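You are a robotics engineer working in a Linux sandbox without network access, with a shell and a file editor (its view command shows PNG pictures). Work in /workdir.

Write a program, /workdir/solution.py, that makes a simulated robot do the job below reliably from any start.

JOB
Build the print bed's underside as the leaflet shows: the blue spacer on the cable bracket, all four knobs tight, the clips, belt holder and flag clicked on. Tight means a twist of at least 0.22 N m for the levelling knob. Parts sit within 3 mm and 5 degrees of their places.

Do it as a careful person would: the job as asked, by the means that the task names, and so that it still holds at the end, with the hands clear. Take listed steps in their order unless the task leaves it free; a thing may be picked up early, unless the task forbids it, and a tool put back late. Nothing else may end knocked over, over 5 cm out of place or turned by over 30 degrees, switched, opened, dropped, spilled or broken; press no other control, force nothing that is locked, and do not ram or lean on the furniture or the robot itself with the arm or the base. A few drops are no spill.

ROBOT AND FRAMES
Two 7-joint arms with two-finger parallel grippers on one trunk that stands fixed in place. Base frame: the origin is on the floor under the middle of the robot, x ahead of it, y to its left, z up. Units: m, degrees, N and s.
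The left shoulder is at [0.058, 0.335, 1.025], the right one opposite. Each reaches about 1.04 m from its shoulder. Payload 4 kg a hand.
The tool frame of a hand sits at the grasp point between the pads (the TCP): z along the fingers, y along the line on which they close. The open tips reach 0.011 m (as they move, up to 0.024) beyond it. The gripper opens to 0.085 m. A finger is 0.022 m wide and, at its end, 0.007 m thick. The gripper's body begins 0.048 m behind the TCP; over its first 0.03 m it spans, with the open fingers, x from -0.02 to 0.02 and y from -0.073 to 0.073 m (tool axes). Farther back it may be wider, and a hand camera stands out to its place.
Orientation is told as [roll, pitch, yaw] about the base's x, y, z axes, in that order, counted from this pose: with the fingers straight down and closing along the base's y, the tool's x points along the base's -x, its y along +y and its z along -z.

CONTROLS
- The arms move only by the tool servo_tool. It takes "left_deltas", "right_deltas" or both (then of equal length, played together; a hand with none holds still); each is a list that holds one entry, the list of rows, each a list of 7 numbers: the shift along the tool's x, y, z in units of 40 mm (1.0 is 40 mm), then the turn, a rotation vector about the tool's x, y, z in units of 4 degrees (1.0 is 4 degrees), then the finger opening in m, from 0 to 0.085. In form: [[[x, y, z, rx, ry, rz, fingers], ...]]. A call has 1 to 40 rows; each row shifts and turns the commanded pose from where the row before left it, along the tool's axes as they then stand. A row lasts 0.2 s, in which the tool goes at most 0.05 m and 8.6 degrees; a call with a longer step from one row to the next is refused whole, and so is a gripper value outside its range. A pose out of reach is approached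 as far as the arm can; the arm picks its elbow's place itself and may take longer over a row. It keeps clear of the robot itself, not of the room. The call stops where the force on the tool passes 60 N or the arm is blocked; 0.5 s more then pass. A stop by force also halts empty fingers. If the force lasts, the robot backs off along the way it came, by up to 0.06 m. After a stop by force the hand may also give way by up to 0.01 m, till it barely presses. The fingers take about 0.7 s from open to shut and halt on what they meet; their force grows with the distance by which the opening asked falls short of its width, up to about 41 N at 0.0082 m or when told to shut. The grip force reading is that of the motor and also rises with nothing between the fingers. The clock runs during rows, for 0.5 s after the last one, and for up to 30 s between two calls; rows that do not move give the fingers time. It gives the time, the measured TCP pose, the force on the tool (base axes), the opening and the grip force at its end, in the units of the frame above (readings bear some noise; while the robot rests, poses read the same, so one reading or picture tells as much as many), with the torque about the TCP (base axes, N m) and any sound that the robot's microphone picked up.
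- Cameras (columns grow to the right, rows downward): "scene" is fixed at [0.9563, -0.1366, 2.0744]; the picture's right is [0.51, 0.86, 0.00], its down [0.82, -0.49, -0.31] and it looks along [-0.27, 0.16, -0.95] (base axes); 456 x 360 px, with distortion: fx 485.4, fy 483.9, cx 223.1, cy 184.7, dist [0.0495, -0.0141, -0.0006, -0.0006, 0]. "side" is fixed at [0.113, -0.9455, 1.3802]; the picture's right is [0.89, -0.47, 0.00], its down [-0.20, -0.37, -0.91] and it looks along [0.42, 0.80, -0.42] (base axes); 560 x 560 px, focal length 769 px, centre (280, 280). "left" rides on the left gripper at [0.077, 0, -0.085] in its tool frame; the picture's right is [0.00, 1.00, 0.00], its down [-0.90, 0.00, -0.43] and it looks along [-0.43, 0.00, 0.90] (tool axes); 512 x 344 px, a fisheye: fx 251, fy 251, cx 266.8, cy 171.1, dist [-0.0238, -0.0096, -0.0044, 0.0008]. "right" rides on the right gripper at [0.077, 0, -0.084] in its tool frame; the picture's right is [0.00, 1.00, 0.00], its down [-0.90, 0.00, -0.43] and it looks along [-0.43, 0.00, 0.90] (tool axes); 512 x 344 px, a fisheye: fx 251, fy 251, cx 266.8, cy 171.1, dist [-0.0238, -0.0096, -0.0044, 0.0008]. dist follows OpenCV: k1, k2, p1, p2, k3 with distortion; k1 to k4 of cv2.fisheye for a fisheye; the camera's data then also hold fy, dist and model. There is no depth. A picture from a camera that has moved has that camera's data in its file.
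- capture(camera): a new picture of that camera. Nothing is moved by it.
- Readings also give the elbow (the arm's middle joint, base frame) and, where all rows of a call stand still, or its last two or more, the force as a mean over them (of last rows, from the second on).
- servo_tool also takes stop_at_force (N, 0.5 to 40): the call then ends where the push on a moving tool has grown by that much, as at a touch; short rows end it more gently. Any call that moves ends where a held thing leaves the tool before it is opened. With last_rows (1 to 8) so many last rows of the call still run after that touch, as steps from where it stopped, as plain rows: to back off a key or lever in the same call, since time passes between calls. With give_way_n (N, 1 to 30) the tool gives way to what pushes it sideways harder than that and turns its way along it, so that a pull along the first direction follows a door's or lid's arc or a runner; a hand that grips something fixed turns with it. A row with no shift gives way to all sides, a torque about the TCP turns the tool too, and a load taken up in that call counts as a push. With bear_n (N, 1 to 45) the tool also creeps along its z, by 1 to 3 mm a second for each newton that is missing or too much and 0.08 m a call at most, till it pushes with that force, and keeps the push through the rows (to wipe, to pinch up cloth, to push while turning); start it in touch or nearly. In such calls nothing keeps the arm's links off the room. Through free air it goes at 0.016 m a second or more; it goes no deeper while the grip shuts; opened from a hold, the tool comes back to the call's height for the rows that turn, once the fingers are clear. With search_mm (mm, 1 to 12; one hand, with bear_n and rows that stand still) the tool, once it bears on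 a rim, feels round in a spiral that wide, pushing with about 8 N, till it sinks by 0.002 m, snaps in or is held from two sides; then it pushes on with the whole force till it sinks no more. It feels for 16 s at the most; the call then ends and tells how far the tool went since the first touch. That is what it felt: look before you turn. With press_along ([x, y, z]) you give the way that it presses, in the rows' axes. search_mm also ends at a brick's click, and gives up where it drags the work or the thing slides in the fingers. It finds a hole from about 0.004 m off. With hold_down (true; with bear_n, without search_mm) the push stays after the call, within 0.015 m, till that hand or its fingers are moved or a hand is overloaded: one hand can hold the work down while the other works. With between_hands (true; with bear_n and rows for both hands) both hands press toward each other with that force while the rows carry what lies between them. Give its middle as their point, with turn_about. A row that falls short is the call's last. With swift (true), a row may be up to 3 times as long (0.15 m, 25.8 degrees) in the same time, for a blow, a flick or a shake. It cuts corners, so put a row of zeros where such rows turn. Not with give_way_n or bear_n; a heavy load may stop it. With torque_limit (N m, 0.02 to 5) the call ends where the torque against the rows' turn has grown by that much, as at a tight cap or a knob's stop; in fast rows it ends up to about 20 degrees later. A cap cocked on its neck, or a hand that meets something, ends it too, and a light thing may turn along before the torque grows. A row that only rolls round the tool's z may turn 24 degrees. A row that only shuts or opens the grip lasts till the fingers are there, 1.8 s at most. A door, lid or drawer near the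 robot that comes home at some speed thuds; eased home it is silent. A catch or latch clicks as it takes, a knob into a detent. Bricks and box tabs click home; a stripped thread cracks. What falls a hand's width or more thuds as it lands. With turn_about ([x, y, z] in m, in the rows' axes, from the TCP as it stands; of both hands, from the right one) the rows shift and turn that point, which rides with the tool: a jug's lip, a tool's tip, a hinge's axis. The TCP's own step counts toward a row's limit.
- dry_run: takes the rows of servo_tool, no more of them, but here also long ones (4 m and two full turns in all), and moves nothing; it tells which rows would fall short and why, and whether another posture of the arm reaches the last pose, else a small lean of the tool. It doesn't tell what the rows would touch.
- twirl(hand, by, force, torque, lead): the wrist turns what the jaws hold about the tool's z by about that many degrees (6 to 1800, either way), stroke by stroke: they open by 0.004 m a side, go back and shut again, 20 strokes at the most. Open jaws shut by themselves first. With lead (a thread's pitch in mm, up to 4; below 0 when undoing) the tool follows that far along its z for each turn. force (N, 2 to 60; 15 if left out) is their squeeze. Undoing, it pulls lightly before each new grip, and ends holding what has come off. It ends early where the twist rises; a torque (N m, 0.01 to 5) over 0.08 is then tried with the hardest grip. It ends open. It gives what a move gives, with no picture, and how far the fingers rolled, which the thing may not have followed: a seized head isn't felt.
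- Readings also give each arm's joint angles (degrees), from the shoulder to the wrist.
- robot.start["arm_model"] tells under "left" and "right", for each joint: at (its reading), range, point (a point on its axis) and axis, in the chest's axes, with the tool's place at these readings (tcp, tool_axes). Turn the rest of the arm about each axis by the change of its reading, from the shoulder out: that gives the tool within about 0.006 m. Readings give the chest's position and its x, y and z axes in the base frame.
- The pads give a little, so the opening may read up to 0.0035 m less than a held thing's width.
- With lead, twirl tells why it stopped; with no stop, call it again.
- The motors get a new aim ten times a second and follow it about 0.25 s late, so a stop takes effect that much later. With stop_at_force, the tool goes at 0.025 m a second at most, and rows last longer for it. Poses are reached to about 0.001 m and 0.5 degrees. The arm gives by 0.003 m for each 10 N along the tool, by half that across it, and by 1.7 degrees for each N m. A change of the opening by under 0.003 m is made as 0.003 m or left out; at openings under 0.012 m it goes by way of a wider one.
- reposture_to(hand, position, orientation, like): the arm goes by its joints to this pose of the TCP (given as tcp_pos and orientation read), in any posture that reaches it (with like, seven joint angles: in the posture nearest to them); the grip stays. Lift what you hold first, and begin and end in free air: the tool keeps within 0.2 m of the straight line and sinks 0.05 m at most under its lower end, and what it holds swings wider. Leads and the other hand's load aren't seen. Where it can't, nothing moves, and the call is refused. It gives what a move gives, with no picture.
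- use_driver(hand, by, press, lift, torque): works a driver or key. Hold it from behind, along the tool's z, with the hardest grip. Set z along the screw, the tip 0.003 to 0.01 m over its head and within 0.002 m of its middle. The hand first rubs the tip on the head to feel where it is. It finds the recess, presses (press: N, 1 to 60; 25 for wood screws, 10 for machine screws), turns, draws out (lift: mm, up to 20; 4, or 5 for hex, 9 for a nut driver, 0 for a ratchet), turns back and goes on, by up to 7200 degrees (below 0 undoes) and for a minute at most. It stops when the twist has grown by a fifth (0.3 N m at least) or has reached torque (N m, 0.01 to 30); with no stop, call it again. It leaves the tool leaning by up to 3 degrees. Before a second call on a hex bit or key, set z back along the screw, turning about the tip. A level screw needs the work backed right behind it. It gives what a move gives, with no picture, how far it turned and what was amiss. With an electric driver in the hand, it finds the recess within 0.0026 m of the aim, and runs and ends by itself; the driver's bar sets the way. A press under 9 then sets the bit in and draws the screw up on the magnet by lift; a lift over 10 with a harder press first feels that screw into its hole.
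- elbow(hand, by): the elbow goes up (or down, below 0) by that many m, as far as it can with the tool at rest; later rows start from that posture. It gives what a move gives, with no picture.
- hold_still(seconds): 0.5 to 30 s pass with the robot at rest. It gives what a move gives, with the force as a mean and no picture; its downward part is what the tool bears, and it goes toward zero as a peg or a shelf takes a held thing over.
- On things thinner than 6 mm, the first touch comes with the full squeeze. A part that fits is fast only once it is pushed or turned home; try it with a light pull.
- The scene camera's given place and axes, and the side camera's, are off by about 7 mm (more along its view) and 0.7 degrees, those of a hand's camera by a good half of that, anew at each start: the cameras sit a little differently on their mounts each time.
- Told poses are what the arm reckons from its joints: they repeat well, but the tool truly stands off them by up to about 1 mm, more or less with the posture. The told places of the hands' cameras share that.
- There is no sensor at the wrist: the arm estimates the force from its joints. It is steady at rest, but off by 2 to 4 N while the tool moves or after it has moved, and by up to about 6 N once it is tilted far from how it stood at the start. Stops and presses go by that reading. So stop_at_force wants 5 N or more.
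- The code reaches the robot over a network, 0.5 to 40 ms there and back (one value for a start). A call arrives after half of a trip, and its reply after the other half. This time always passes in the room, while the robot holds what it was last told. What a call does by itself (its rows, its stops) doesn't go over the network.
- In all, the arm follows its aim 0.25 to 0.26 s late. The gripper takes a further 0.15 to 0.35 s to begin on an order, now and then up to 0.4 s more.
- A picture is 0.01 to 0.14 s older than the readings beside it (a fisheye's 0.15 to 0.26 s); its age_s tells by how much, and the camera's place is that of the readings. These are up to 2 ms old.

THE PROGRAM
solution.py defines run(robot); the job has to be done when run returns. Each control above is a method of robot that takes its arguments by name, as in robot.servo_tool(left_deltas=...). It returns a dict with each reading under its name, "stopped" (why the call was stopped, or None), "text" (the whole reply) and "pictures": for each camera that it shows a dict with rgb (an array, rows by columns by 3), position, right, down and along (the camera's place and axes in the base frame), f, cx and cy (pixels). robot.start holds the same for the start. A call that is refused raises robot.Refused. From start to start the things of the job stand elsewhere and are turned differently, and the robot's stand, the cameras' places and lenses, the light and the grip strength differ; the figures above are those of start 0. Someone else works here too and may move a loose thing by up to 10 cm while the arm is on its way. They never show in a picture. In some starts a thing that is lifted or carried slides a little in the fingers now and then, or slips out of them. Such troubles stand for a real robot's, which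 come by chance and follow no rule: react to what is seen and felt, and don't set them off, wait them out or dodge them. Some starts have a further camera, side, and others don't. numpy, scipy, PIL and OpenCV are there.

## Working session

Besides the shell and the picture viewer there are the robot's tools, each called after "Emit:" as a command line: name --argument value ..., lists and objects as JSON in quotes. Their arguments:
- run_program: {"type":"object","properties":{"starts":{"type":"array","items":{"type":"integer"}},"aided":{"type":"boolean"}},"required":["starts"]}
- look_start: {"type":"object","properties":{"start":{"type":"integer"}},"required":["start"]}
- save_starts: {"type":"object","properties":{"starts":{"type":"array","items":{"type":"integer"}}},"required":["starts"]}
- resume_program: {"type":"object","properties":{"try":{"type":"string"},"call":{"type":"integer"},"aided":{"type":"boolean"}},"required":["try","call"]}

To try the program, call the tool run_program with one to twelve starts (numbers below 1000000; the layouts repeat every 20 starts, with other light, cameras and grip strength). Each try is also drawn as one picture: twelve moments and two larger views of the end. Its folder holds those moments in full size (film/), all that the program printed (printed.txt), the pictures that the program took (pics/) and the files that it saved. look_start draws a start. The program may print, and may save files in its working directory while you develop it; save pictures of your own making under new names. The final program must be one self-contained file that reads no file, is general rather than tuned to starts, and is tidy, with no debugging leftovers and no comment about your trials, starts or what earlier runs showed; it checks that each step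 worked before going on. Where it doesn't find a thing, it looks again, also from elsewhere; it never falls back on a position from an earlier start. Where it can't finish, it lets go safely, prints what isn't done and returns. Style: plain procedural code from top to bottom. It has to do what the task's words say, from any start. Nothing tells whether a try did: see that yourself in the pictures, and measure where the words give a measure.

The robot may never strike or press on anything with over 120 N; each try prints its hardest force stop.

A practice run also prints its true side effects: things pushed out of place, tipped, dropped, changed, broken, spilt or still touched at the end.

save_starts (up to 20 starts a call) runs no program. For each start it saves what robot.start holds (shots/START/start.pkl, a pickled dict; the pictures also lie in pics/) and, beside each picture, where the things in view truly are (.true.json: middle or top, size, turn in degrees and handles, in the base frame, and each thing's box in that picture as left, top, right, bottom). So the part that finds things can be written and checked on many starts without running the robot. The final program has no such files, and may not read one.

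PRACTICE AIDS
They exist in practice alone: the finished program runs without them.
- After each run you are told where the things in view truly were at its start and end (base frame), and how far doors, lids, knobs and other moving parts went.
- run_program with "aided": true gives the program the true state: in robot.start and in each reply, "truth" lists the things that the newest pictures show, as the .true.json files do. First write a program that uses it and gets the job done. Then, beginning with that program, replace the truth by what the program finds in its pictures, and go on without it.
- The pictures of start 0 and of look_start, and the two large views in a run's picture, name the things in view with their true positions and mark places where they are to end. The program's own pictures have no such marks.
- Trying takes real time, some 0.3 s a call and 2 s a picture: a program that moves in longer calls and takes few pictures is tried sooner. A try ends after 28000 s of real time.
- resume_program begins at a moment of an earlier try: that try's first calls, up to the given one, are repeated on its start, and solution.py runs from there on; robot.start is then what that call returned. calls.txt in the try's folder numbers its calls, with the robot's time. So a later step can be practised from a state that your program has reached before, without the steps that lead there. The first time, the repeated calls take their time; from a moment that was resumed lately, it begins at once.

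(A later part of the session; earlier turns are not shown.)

```bash
cd /workdir && wc -l src/*.py && cat src/a_head.py src/b_models.py
```

```text
   75 src/a_head.py
  140 src/b_models.py
  331 src/c_vision.py
  162 src/d_motion.py
  220 src/e_find.py
  227 src/f_grip.py
  310 src/g_fit.py
   67 src/z_dev.py
 1532 total
"""Builds the underside of a print bed from its kit, in the order of the leaflet.

Every part is found in the hand cameras' pictures by its colour and then placed exactly by fitting the edges
of a model of it. The parts' sizes are in mm; everything else is in m, degrees and N, in the base frame.
"""
from itertools import permutations, product

import cv2
import numpy as np
from scipy.spatial.transform import Rotation

UP = np.array([0.0, 0.0, 1.0])
FINGERS_DOWN = np.diag([-1.0, 1.0, -1.0])
HANDS = ("left", "right")


class Setback(Exception):
    """Something went wrong with a part, and it has to be looked for and taken anew."""


class GiveUp(Exception):
    """A step can't be finished."""


# ---------------------------------------------------------------- poses

def turn(x=0.0, y=0.0, z=0.0):
    return Rotation.from_euler("xyz", [x, y, z], degrees=True).as_matrix()


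def spin(vector):
    return Rotation.from_rotvec(vector, degrees=True).as_matrix()


def spin_of(axes):
    return Rotation.from_matrix(axes).as_rotvec(degrees=True)


def frame(origin=(0, 0, 0), axes=np.eye(3)):
    pose = np.eye(4)
    pose[:3, :3], pose[:3, 3] = axes, origin
    return pose


def inverse(pose):
    return np.linalg.inv(pose)


def apply(pose, points):
    return np.asarray(points) @ pose[:3, :3].T + pose[:3, 3]


def shifted(pose, by):
    return frame(by) @ pose


def raised(pose, by):
    return shifted(pose, UP * by)


def length(vectors):
    return np.linalg.norm(vectors, axis=-1)


def wrap(angle, period=360):
    return (angle + period / 2) % period - period / 2


def yaw_of(axes):
    return np.degrees(np.arctan2(axes[1, 0] - axes[0, 1], axes[0, 0] + axes[1, 1]))


def tilt_of(axes):
    return np.degrees(np.arccos(np.clip(axes[2, 2], -1, 1)))


# ---------------------------------------------------------------- models of the parts

def prism(outline, low, high, curved=False, pose=np.eye(4)):
    """A convex solid, or a flat mark where low equals high. Each edge names its two corners and two faces."""
    outline = np.array(outline, float)
    n = len(outline)
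    corners = np.vstack([np.c_[outline, np.full(n, low)], np.c_[outline, np.full(n, high)]])
    sides = np.roll(outline, -1, 0) - outline
    normals = np.vstack([np.c_[sides[:, 1], -sides[:, 0], np.zeros(n)] / length(sides)[:, None], -UP, UP])
    corners, normals = apply(pose, corners) / 1000, normals @ pose[:3, :3].T
    edges = [(n + i, n + (i + 1) % n, n + 1 if low == high else i, n + 1, False) for i in range(n)]
    if low != high:
        edges += [(i, (i + 1) % n, i, n, False) for i in range(n)]
        edges += [(i, n + i, (i - 1) % n, i, curved) for i in range(n)]
    return {"corners": corners, "normals": normals, "edges": edges, "mark": low == high,
            "offsets": (normals * corners[[*range(n), 0, n]]).sum(1)}


def box(xs, ys, low, high):
    (x0, x1), (y0, y1) = sorted(xs), sorted(ys)
    return prism([(x0, y0), (x1, y0), (x1, y1), (x0, y1)], low, high)


def block(half_x, half_y, low, high, x=0, y=0):
    return box((x - half_x, x + half_x), (y - half_y, y + half_y), low, high)


def disc(radius, low, high, x=0, y=0, pose=np.eye(4)):
    angles = np.radians(np.arange(0, 360, 12 if radius > 12 else 15 if radius > 4 else 30))
    return prism(np.c_[x + radius * np.cos(angles), y + radius * np.sin(angles)], low, high, True, pose)


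def shaded(mark, shade):
    """The mark, known to be darker (-1) or brighter (1) than what lies around it."""
    return {**mark, "shade": shade}


def make_model(solids):
    """Points along all edges that lie on the outside, with their directions and the normals beside them."""
    rows = []
    for solid in solids:
        for i, j, a, b, curved in solid["edges"]:
            start, span = solid["corners"][i], solid["corners"][j] - solid["corners"][i]
            count = int(np.clip(round(length(span) / 0.0012), 1, 50))
            points = start + np.outer((np.arange(count) + 0.5) / count, span)
            for other in solids:
                if other is not solid and not other["mark"] and not solid["mark"]:
                    points = points[(points @ other["normals"].T - other["offsets"]).max(1) > 5e-5]
            edge = [*span / length(span), *solid["normals"][a], *solid["normals"][b], curved, solid.get("shade", 0)]
            rows += [[*point, *edge] for point in points]
    rows, solids = np.array(rows), [solid for solid in solids if not solid["mark"]]
    corners = np.vstack([solid["corners"] for solid in solids])
    return {"points": rows[:, :3], "along": rows[:, 3:6], "face_a": rows[:, 6:9], "face_b": rows[:, 9:12],
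            "curved": rows[:, 12] > 0, "shade": rows[:, 13], "solids": solids, "corners": corners,
            "middle": (corners.min(0) + corners.max(0)) / 2}


BOTH = (-1, 1)
SCREWS = [(75, 75), (75, -75), (-75, 75), (-75, -75)]       # the first stands beside the terminal block
SEATS = [(26, 37.1), (-26, 37.1), (0, -37.1)]
FLAG_TAB = (-39.1, -24.1)
BED_TOP, SCREW_TOP = 4.0, 32.0
SHEET_SIDE = 0.1752


def carriage_solids():
    solids = [block(48.3, 56.3, 0, 4), block(10, 3.3, 4, 12.2), block(3.4, 5.8, 4, 12, *FLAG_TAB)]
    tip = [(106.1 + 9 * np.cos(a), 9 * np.sin(a)) for a in np.radians(np.linspace(-90, 90, 9))]
    for x, y in SCREWS:
        arm = frame(axes=turn(z=np.degrees(np.arctan2(y, x))))
        solids += [prism([(55, -9), *tip, (55, 9)], 0, 4, True, arm), disc(2.8, 4, 4, x, y)]
    for x, y in SEATS:
        solids.append(block(18, 13, 4, 5.5, x, y))
        for side in BOTH:
            solids += [block(1.7, 8.8, 5.5, 9.5, x + side * 16.3, y), block(9.5, 1.65, 5.5, 11.5, x, y + side * 11.35)]
            solids += [block(1.5, 1.65, 4, 11.5, x + end * 8, y + side * 14.65) for end in BOTH]
    return solids


def tip_reach(gap):
    """How far the finger tips lie beyond the TCP at this opening."""
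    return np.sqrt(0.05715 ** 2 - (gap / 2 - 0.0055) ** 2) - 0.03295


def gripper_solids(gap):
    """A generous hull of what the gripper hides."""
    half, tip = gap * 500, tip_reach(gap) * 1000
    solids = [block(40, 70, -120, -76), block(22, 74, -76, -46)]
    for side in BOTH:
        solids += [box((-11.8, 11.8), (side * (half + 0.1), side * (half + 8)), tip - 40, tip + 0.8),
                   box((-12, 12), (side * (half + 6), side * (half + 15)), tip - 40, tip - 4),
                   box((-20, 20), (side * min(half, 12), side * (half + 45)), tip - 75, tip - 33)]
    return solids


SOLIDS = {
    "bed": [shaded(block(87.6, 87.6, 4.1, 4.1), -1), shaded(block(9, 14.3, 4.1, 4.1), 1),
            shaded(box((9, 84.8), (-5.5, 5.5), 4.1, 4.1), 1), box((72, 87), (26, 52), 4.1, 15)]
           + [disc(2.2, 4.1, SCREW_TOP, x, y) for x, y in SCREWS],
    "cable bracket": [box((-10, 42), (-10, 10), 4, 7.7), box((16.2, 42), (-10, 10), 0, 4), disc(2.6, 7.7, 7.7)]
                     + [box((20.4, 42), (5 * side, 10 * side), 7.7, 17.6) for side in BOTH],
    "blue spacer": [disc(7.9, 0, 13.8), disc(2.7, 13.8, 13.8)],
    "red spacer": [disc(7.9, 0, 18), disc(2.7, 18, 18)],
    "carriage": carriage_solids(),
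    "knob": [disc(17.5, 6.2, 16), disc(6, 0, 6.2), disc(2.85, 16, 16), disc(4.3, 16, 16)],
    "bearing": [disc(9.45, -14.4, 14.4, pose=frame((0, 0, 9.5), turn(y=90)))]
               + [disc(7.5, 14.4, 14.4, pose=frame((0, 0, 9.5), turn(y=90 * side))) for side in BOTH],
    "clip": [block(5.95, 16.5, 22, 25.4)] + [block(5.95, 1.5, 0, 22, 0, 15 * side) for side in BOTH],
    "flag": [block(7.4, 9.9, 0, 14), block(1.4, 9.9, 14, 26)],
    "belt holder": [block(14.9, 7.9, 0, 12.4)] + [block(14.9, 3.3, 12.4, 20.1, 0, 4.6 * side) for side in BOTH],
}
MODELS = {kind: make_model(solids) for kind, solids in SOLIDS.items()}


# period: the turn after which a part looks the same (0: round). The fingers take it at 'grip', closing at the angle
# 'across' to its y, with their lowest corner 'low' above its foot. It can first touch 'entry' above its place.
PARTS = {
    "cable bracket": {"colour": "teal", "period": 360, "grip": (28, 0), "width": 20, "low": 3.5, "entry": 28},
    "blue spacer": {"colour": "blue", "period": 0, "width": 15.8, "low": 5, "entry": 24},
    "red spacer": {"colour": "brick", "period": 0, "width": 15.8, "low": 5, "entry": 28},
    "carriage": {"colour": "pale", "period": 360, "width": 6.6, "low": 5.3, "entry": 10},
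    "knob": {"colour": "red", "period": 0, "width": 35, "low": 3, "entry": 1.8},
    "bearing": {"colour": "pale", "period": 180, "across": 90, "width": 29, "low": 5.5, "entry": 6, "raised": 1.5},
    "clip": {"colour": "orange", "period": 180, "width": 33, "low": 11.5, "entry": 8.5, "clicks": True},
    "flag": {"colour": "pale", "period": 180, "width": 20, "low": 4, "entry": 8, "clicks": True},
    "belt holder": {"colour": "yellow", "period": 180, "across": 90, "width": 30, "low": 5, "entry": 8, "clicks": True},
}

# The ways in which a part can lie, as turns about x and y, each with the period of its look from above.
RESTS = {
    "cable bracket": [((0, 0), 360), ((90, 0), 360), ((-90, 0), 360), ((180, 0), 360)],
    "blue spacer": [((0, 0), 1), ((90, 0), 180)],
    "red spacer": [((0, 0), 1), ((90, 0), 180)],
    "knob": [((0, 0), 1), ((180, 0), 1), ((90, 0), 360), ((28, 0), 360)],
    "bearing": [((0, 0), 180), ((0, 90), 1)],
    "clip": [((0, 0), 180), ((180, 0), 180), ((0, 90), 360), ((90, 0), 360)],
    "flag": [((0, 0), 180), ((0, 90), 360), ((90, 0), 360)],
    "belt holder": [((0, 0), 180), ((180, 0), 180), ((90, 0), 360), ((0, 90), 360)],
}
```

```bash
cd /workdir && cat src/c_vision.py
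```

```text
# ---------------------------------------------------------------- seeing

REACHES = (8, 8, 5, 5, 3, 3, 2, 2, 2)       # px searched across an edge, round by round
COLOURS = {     # hues, saturations, least brightness
    "red": ((-14, 9), (0.48, 1), 0.2), "brick": ((8, 18.5), (0.58, 1), 0.15), "orange": ((17, 27.5), (0.62, 1), 0.18),
    "amber": ((26, 42), (0.6, 1), 0.3), "yellow": ((37, 60), (0.57, 1), 0.18), "teal": ((164, 200), (0.3, 1), 0.12),
    "blue": ((204, 240), (0.36, 1), 0.12), "pale": ((0, 360), (0, 0.31), 0.25),
}


def project(shot, points):
    local = (np.asarray(points) - shot["camera"][:3, 3]) @ shot["camera"][:3, :3]
    radius = np.hypot(local[..., 0], local[..., 1]) + 1e-12
    angle = np.arctan2(radius, local[..., 2])
    bent = angle * np.polyval([*shot["dist"][::-1], 1], np.minimum(angle, 1.4) ** 2)
    return local[..., :2] * (bent / radius)[..., None] * [shot["f"], shot["fy"]] + [shot["cx"], shot["cy"]]


def project_with_slopes(shot, points):
    pixels = project(shot, points)
    return pixels, (project(shot, points[:, None] + np.eye(3) * 1e-5) - pixels[:, None]) / 1e-5


def cast(shot, pixels, height):
    """Where the rays through these pixels meet the level plane at this height."""
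    flat = (np.asarray(pixels, float) - [shot["cx"], shot["cy"]]) / [shot["f"], shot["fy"]]
    angle = bent = length(flat)[..., None] + 1e-12
    for _ in range(8):
        angle = bent / np.polyval([*shot["dist"][::-1], 1], angle ** 2)
    rays = np.concatenate([flat / bent * np.sin(angle), np.cos(angle)], -1) @ shot["camera"][:3, :3].T
    eye = shot["camera"][:3, 3]
    return eye + rays * (height - eye[2]) / np.minimum(rays[..., 2:], -0.05)


def in_picture(shot, pixels, margin=8):
    height, width = shot["rgb"].shape[:2]
    return ((pixels > margin) & (pixels < [width - margin, height - margin])).all(-1) & (
        length(pixels - [shot["cx"], shot["cy"]]) < 245 - margin)


def behind(points, eye, solids):
    """Which of the points these solids hide from the eye."""
    hidden = np.zeros(len(points), bool)
    for solid in solids:
        rate = (eye - points) @ solid["normals"].T
        share = (solid["offsets"] - 1e-4 - points @ solid["normals"].T) / np.where(abs(rate) < 1e-12, 1e-12, rate)
        hidden |= np.where(rate < 0, share, 0).max(1).clip(0) < np.where(rate >= 0, share, 1).min(1).clip(None, 1)
    return hidden


def edges_in_view(shot, kind, pose, others):
    """Which of the model's edge points the camera sees past the fingers and the other things."""
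    model, eye = MODELS[kind], shot["camera"][:3, 3]
    sight = apply(inverse(pose), eye) - model["points"]
    front_a, front_b = (sight * model["face_a"]).sum(1) > 0, (sight * model["face_b"]).sum(1) > 0
    shown = np.where(model["curved"], front_a != front_b, front_a | front_b)
    index = np.flatnonzero(shown & in_picture(shot, project(shot, apply(pose, model["points"]))))
    screens = [(gripper_solids(shot["gap"]), shot["tool"]), (model["solids"], pose)]
    for solids, place in screens + [(MODELS[other]["solids"], place) for other, place in others]:
        back = inverse(place)
        index = index[~behind(apply(back @ pose, model["points"][index]), apply(back, eye), solids)]
    return index


def across_edges(slopes, along):
    """The direction in the picture across each edge; on a mark it points outward."""
    across = np.einsum("nk,nkj->nj", along, slopes)[:, ::-1] * [-1, 1]
    return across / (length(across)[:, None] + 1e-9)


def edge_offsets(shot, kind, pose, index, reach):
    """Searches across the edges for the picture's own: the points, pixels to go, pixels per m and weights."""
    model = MODELS[kind]
    points, along = apply(pose, model["points"][index]), model["along"][index] @ pose[:3, :3].T
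    pixels, slopes = project_with_slopes(shot, points)
    across = across_edges(slopes, along)
    tangent = across[:, ::-1] * [1, -1]
    steps = np.arange(-reach - 1, reach + 1.01, 0.25)
    line = pixels[:, None] + steps[:, None] * across[:, None]
    profile = sum(cv2.remap(shot["tone"], (line + k * tangent[:, None]).astype(np.float32), None, cv2.INTER_CUBIC)
                  for k in (-1, 0, 1)) / 3
    change, steps = profile[:, 6:] - profile[:, :-6], steps[4:-4]
    contrast = length(change) * (change.sum(2) * model["shade"][index, None] <= 0)
    before, here, after = contrast[:, :-2], contrast[:, 1:-1], contrast[:, 2:]
    merit = ((here >= before) & (here > after)) * np.sqrt(here) * np.exp(-(steps / reach) ** 2)
    best = np.arange(len(points)), merit.argmax(1)
    fine = (before[best] - after[best]) / np.minimum(before[best] - 2 * here[best] + after[best], -1e-9)
    weight = np.clip((here[best] - 0.025) / 0.08, 0, 1) * (merit[best] > 0)
    return points, steps[best[1]] + fine.clip(-1, 1) / 8, np.einsum("nj,nkj->nk", across, slopes), weight


def rigid_slopes(points, slopes, about):
    """Pixels per mm and per degree of a small rigid move, given in the frame 'about'."""
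    turning = np.cross(points - about[:3, 3], slopes)
    return np.c_[slopes @ about[:3, :3] / 1000, np.radians(turning @ about[:3, :3])]


def small_move(amounts, about):
    return about @ frame(amounts[:3] / 1000, spin(amounts[3:])) @ inverse(about)


def robust(offsets, weight, reach):
    return weight / (1 + (4 * offsets / (reach + 1)) ** 2) ** 2


def fit(shot, kind, guess, about, slack, others=(), reaches=REACHES):
    """Moves the part until its edges lie on the picture's.

    slack is how far the guess is likely to be off, in mm and degrees in the frame 'about'.
    Gives the pose and the share of the part's edges that the picture bears out.
    """
    amounts, stiffness, pose, support = np.zeros(6), np.diag(1 / np.square(slack)), guess, 0.0
    for count, reach in enumerate(reaches):
        if count % 3 == 0:
            index = edges_in_view(shot, kind, pose, others)
        if len(index) < 15:
            return guess, 0.0
        points, offsets, slopes, weight = edge_offsets(shot, kind, pose, index, reach)
        support = float(np.mean(weight * np.exp(-(offsets / 0.9) ** 2)))
        slopes, weight = rigid_slopes(points, slopes, pose @ inverse(guess) @ about), robust(offsets, weight, reach)
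        amounts += np.linalg.solve(slopes.T * weight @ slopes + stiffness,
                                   slopes.T * weight @ offsets - stiffness @ amounts)
        pose = small_move(amounts, about) @ guess
    return pose, support


def grid(side, step, heights=(0,)):
    ticks = np.arange(-side, side + step / 2, step)
    return np.array(list(product(ticks, ticks, heights)))


def sweep(shot, kind, guess, shifts, others=()):
    """Tries the part at each of these shifts. Gives the pose whose edges show most strongly, and how strongly."""
    model, index = MODELS[kind], edges_in_view(shot, kind, guess, others)
    if len(index) < 15:
        return guess, 0.0
    index = index[::len(index) // 150 + 1]
    points = apply(guess, model["points"][index])
    across = across_edges(project_with_slopes(shot, points)[1], model["along"][index] @ guess[:3, :3].T)
    pixels = project(shot, points + shifts[:, None]).astype(np.float32)
    ahead, back = (cv2.remap(shot["tone"], pixels + np.float32(side * across), None, cv2.INTER_LINEAR,
                             borderMode=cv2.BORDER_REPLICATE) for side in (1.2, -1.2))
    contrast = length(ahead - back) * ((ahead - back).sum(2) * model["shade"][index] <= 0)
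    strength = np.minimum(contrast / 0.25, 1).mean(1)
    return shifted(guess, shifts[strength.argmax()]), float(strength.max())


def fit_widely(shot, kind, guess, others=(), shifts=grid(0.018, 0.002, np.arange(-0.02, 0.021, 0.004))):
    """Fits the bed or the carriage from a rough guess."""
    guess = sweep(shot, kind, guess, shifts, others)[0]
    return fit(shot, kind, guess, guess, [8, 8, 8, 0.3, 0.3, 4], others)


def level(pose, height=None):
    """The pose without its tilt."""
    return frame([*pose[:2, 3], pose[2, 3] if height is None else height], turn(z=yaw_of(pose)))


def calibrate(shots):
    """Finds how each camera truly sits on its hand from views of the bed. Gives that and the bed's pose."""
    slack = np.r_[[3, 3, 6, 0.3, 0.3, 0.3] * 2, 30, 30, 30, 0.05, 0.05, 10, ([0.35] * 3 + [0.06] * 3) * len(shots)]
    amounts, stiffness, first = np.zeros(len(slack)), np.diag(slack ** -2.0), level(shots[-1]["bed"])
    marks = MODELS["bed"]["points"][::20]
    for reach in (0, 0, 0, 4, 3, 3, 2, 2, 2, None):
        mounts = {hand: small_move(amounts[6 * k:6 * k + 6], np.eye(4)) for k, hand in enumerate(HANDS)}
        bed = small_move(amounts[12:18], first) @ first
        if reach is None:
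            return mounts, level(bed)
        normal, pull = stiffness.copy(), -stiffness @ amounts
        for k, shot in enumerate(shots):
            own, mount = slice(18 + 6 * k, 24 + 6 * k), 6 * HANDS.index(shot["hand"])
            view = {**shot, "camera": small_move(amounts[own], shot["tool"]) @ shot["told"] @ mounts[shot["hand"]]}
            if reach:
                index = edges_in_view(view, "bed", bed, [])
                points, offsets, slopes, weight = edge_offsets(view, "bed", bed, index, reach)
                weight = robust(offsets, weight, reach)
            else:
                pixels, slopes = project_with_slopes(view, apply(bed, marks))
                offsets = (project(shot, apply(shot["bed"], marks)) - pixels).ravel()
                points, slopes, weight = apply(bed, marks).repeat(2, 0), slopes.swapaxes(1, 2).reshape(-1, 3), 1.0
            rows = np.zeros((len(points), len(slack)))
            rows[:, mount:mount + 6] = -rigid_slopes(points, slopes, view["camera"])
            rows[:, 12:18] = rigid_slopes(points, slopes, bed)
            rows[:, own] = -rigid_slopes(points, slopes, shot["tool"])
            normal, pull = normal + rows.T * weight @ rows, pull + rows.T * weight @ offsets
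        amounts += np.linalg.solve(normal, pull)


def develop(shot, mount):
    """Adds to a picture what the searches need."""
    shot["told"] = frame(shot["position"], np.array([shot["right"], shot["down"], shot["along"]]).T)
    shot["camera"] = shot["told"] @ mount
    shot["tone"] = (shot["rgb"].astype(np.float32) / 255 + 0.04) ** 0.7
    shot["hsv"] = cv2.cvtColor(cv2.GaussianBlur(shot["rgb"].astype(np.float32) / 255, (0, 0), 0.7), cv2.COLOR_RGB2HSV)
    fingers = cover(shot, gripper_solids(shot["gap"])[2:], shot["tool"], np.zeros(shot["rgb"].shape[:2], np.uint8))
    shot["clear"] = (fingers == 0) & in_picture(shot, np.indices(fingers.shape)[::-1].transpose(1, 2, 0), 2)
    return shot


def cover(shot, solids, pose, canvas, corner=(0, 0)):
    """Fills in what the solids cover of the picture, on a canvas that begins at this corner of it."""
    for solid in solids:
        pixels = (project(shot, apply(pose, solid["corners"])) - corner).clip(-2000, 2000)
        cv2.fillConvexPoly(canvas, cv2.convexHull(np.int32(pixels * 16)), 1, cv2.LINE_8, 4)
    return canvas


def colour_mask(shot, colour):
    hues, saturations, darkest = COLOURS[colour]
    hue, saturation, value = shot["hsv"].transpose(2, 0, 1)
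    mask = ((hue - hues[0]) % 360 <= hues[1] - hues[0]) & (value > darkest) & shot["clear"]
    mask &= (saturation >= saturations[0]) & (saturation <= saturations[1])
    return cv2.morphologyEx(np.uint8(mask), cv2.MORPH_OPEN, np.ones((3, 3))) > 0


def blobs(mask, least=20):
    """Each patch of the mask, as a mask of its own and as its pixels."""
    count, labels, stats, _ = cv2.connectedComponentsWithStats(np.uint8(mask), connectivity=4)
    patches = [labels == k for k in range(1, count) if stats[k, cv2.CC_STAT_AREA] >= least]
    return [(patch, np.argwhere(patch)[:, ::-1]) for patch in patches]


def spot_bed(shot):
    """The bed, known by the tape on its dark sheet, whose size in the picture tells how far off it is."""
    best, eye, value = (None, 0.0), shot["camera"][:3, 3], shot["hsv"][..., 2]
    for tape, tape_pixels in blobs(colour_mask(shot, "amber"), 40):
        near, far = (cv2.dilate(np.uint8(tape), np.ones((size, size))) > 0 for size in (7, 15))
        dark = (value < 0.55 * np.median(value[tape])) & shot["clear"]
        if dark[far & ~near].mean() < 0.5:
            continue
        dark = cv2.morphologyEx(np.uint8(dark | near), cv2.MORPH_OPEN, np.ones((7, 7)))
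        for sheet, pixels in blobs(dark, 1000):
            if sheet[tape].any():
                flat = cast(shot, pixels, eye[2] - 1)[:, :2] - eye[:2]
                middle, sides, angle = cv2.minAreaRect(np.float32(flat))
                x, y = cast(shot, tape_pixels, eye[2] - 1)[:, :2].mean(0) - eye[:2] - middle
                angle += 90 * round((np.degrees(np.arctan2(y, x)) - angle) / 90)
                for drop in SHEET_SIDE / np.array([np.mean(sides), min(sides) * 0.95]):
                    guess = frame(eye + np.r_[middle, -1] * drop - UP * BED_TOP / 1000, turn(z=angle))
                    best = max(best, fit_widely(shot, "bed", guess), key=lambda found: found[1])
    return best


def spot_carriage(shot, floor):
    """The carriage, known by the triangle of its three bearing seats."""
    seats = [cast(shot, pixels.mean(0), floor + 0.018) for _, pixels in blobs(colour_mask(shot, "teal"), 40)]
    model, best = np.array(SEATS) / 1000, (None, 0.0)
    for triple in permutations(seats[:10], 3):
        found = np.array(triple)[:, :2]
        a, b = (model - model.mean(0)) @ [1, 1j], (found - found.mean(0)) @ [1, 1j]
        way = np.vdot(a, b) / abs(np.vdot(a, b))
        if abs(a * way - b).max() < 0.011:
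            axes = turn(z=np.angle(way, deg=True))
            guess = frame([*found.mean(0) - axes[:2, :2] @ model.mean(0), floor + 0.011], axes)
            best = max(best, fit_widely(shot, "carriage", guess), key=lambda found: found[1])
    return [("carriage", *best)] if best[1] > 0.35 else []


def resting(kind, axes, middle, floor):
    """The pose of a part that lies so turned on the floor, with its middle over this point."""
    corners = MODELS[kind]["corners"] @ axes.T
    return frame([*(middle - axes @ MODELS[kind]["middle"])[:2], floor - corners[:, 2].min()], axes)


def middle_of(kind, pose):
    return apply(pose, MODELS[kind]["middle"])


def overlap(shot, kind, pose, patch, centre, size):
    """How well the part's outline agrees with the patch, from 0 to 1."""
    corner = np.maximum(np.int32(centre) - size, 0)
    window = slice(corner[1], corner[1] + 2 * size), slice(corner[0], corner[0] + 2 * size)
    seen = patch[window]
    drawn = cover(shot, MODELS[kind]["solids"], pose, np.zeros(seen.shape, np.uint8), corner) > 0
    both = (drawn & seen).sum()
    return both / (patch.sum() + (drawn & (shot["clear"][window] | seen)).sum() - both)


def coloured_share(shot, kind, pose):
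    """How much of the part's outline has the part's colour in the picture."""
    drawn = (cover(shot, MODELS[kind]["solids"], pose, np.zeros(shot["clear"].shape, np.uint8)) > 0) & shot["clear"]
    return (drawn & colour_mask(shot, PARTS[kind]["colour"])).sum() / max(drawn.sum(), 50)


def explain(shot, kind, patch, pixels, floor_at):
    """The resting pose of this kind of part that explains the patch best, and how well it does so."""
    centre, model = pixels.mean(0), MODELS[kind]
    floor = floor_at(cast(shot, centre, floor_at(None) + 0.015))
    scale = shot["f"] / length(cast(shot, centre, floor) - shot["camera"][:3, 3])
    span = length(np.ptp(model["corners"], axis=0)) * scale
    if scale < 500 or not 0.06 < len(pixels) / span ** 2 < 0.8:
        return 0.0, None
    guesses = []
    for rest, period in RESTS[kind]:
        for yaw in range(0, period, 15):
            axes = turn(z=yaw) @ turn(*rest)
            height = middle_of(kind, resting(kind, axes, UP, floor))[2]
            pose = resting(kind, axes, cast(shot, centre, height), floor)
            guesses.append((overlap(shot, kind, pose, patch, centre, int(span)), rest, pose))
    guesses.sort(key=lambda guess: -guess[0])
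    best, tried = (0.0, None), []
    for share, rest, guess in guesses:
        if share < max(0.35, guesses[0][0] - 0.15) or len(tried) == 5:
            break
        if tried.count(rest) < 2:
            tried.append(rest)
            slack = [5, 5, PARTS[kind].get("raised", 0.3), 0.1, 0.1, 12]
            pose, support = fit(shot, kind, guess, frame(middle_of(kind, guess)), slack, reaches=REACHES[2:])
            merit = (overlap(shot, kind, pose, patch, centre, int(span)) + support) / 2 - 0.04 * any(rest)
            best = max(best, (merit, pose), key=lambda found: found[0])
    return best


def spot(shot, colour, floor_at, fitted=(), within=None):
    """The loose parts of this colour in the picture, as (kind, pose, merit). within is a point and a distance."""
    taken = np.zeros(shot["clear"].shape, np.uint8)
    for kind, pose in fitted:
        if kind == "carriage" and colour == "teal" or PARTS[kind]["colour"] == colour:
            cover(shot, MODELS[kind]["solids"], pose, taken)
    found = []
    for patch, pixels in blobs(colour_mask(shot, colour) & (cv2.dilate(taken, np.ones((5, 5))) == 0)):
        if within and length((cast(shot, pixels.mean(0), within[0][2]) - within[0])[:2]) > within[1]:
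            continue
        kinds = [kind for kind in RESTS if PARTS[kind]["colour"] == colour]
        merit, pose, kind = max(((*explain(shot, kind, patch, pixels, floor_at), kind) for kind in kinds),
                                key=lambda found: found[0])
        if merit > 0.45:
            found.append((kind, pose, merit))
    return found
```

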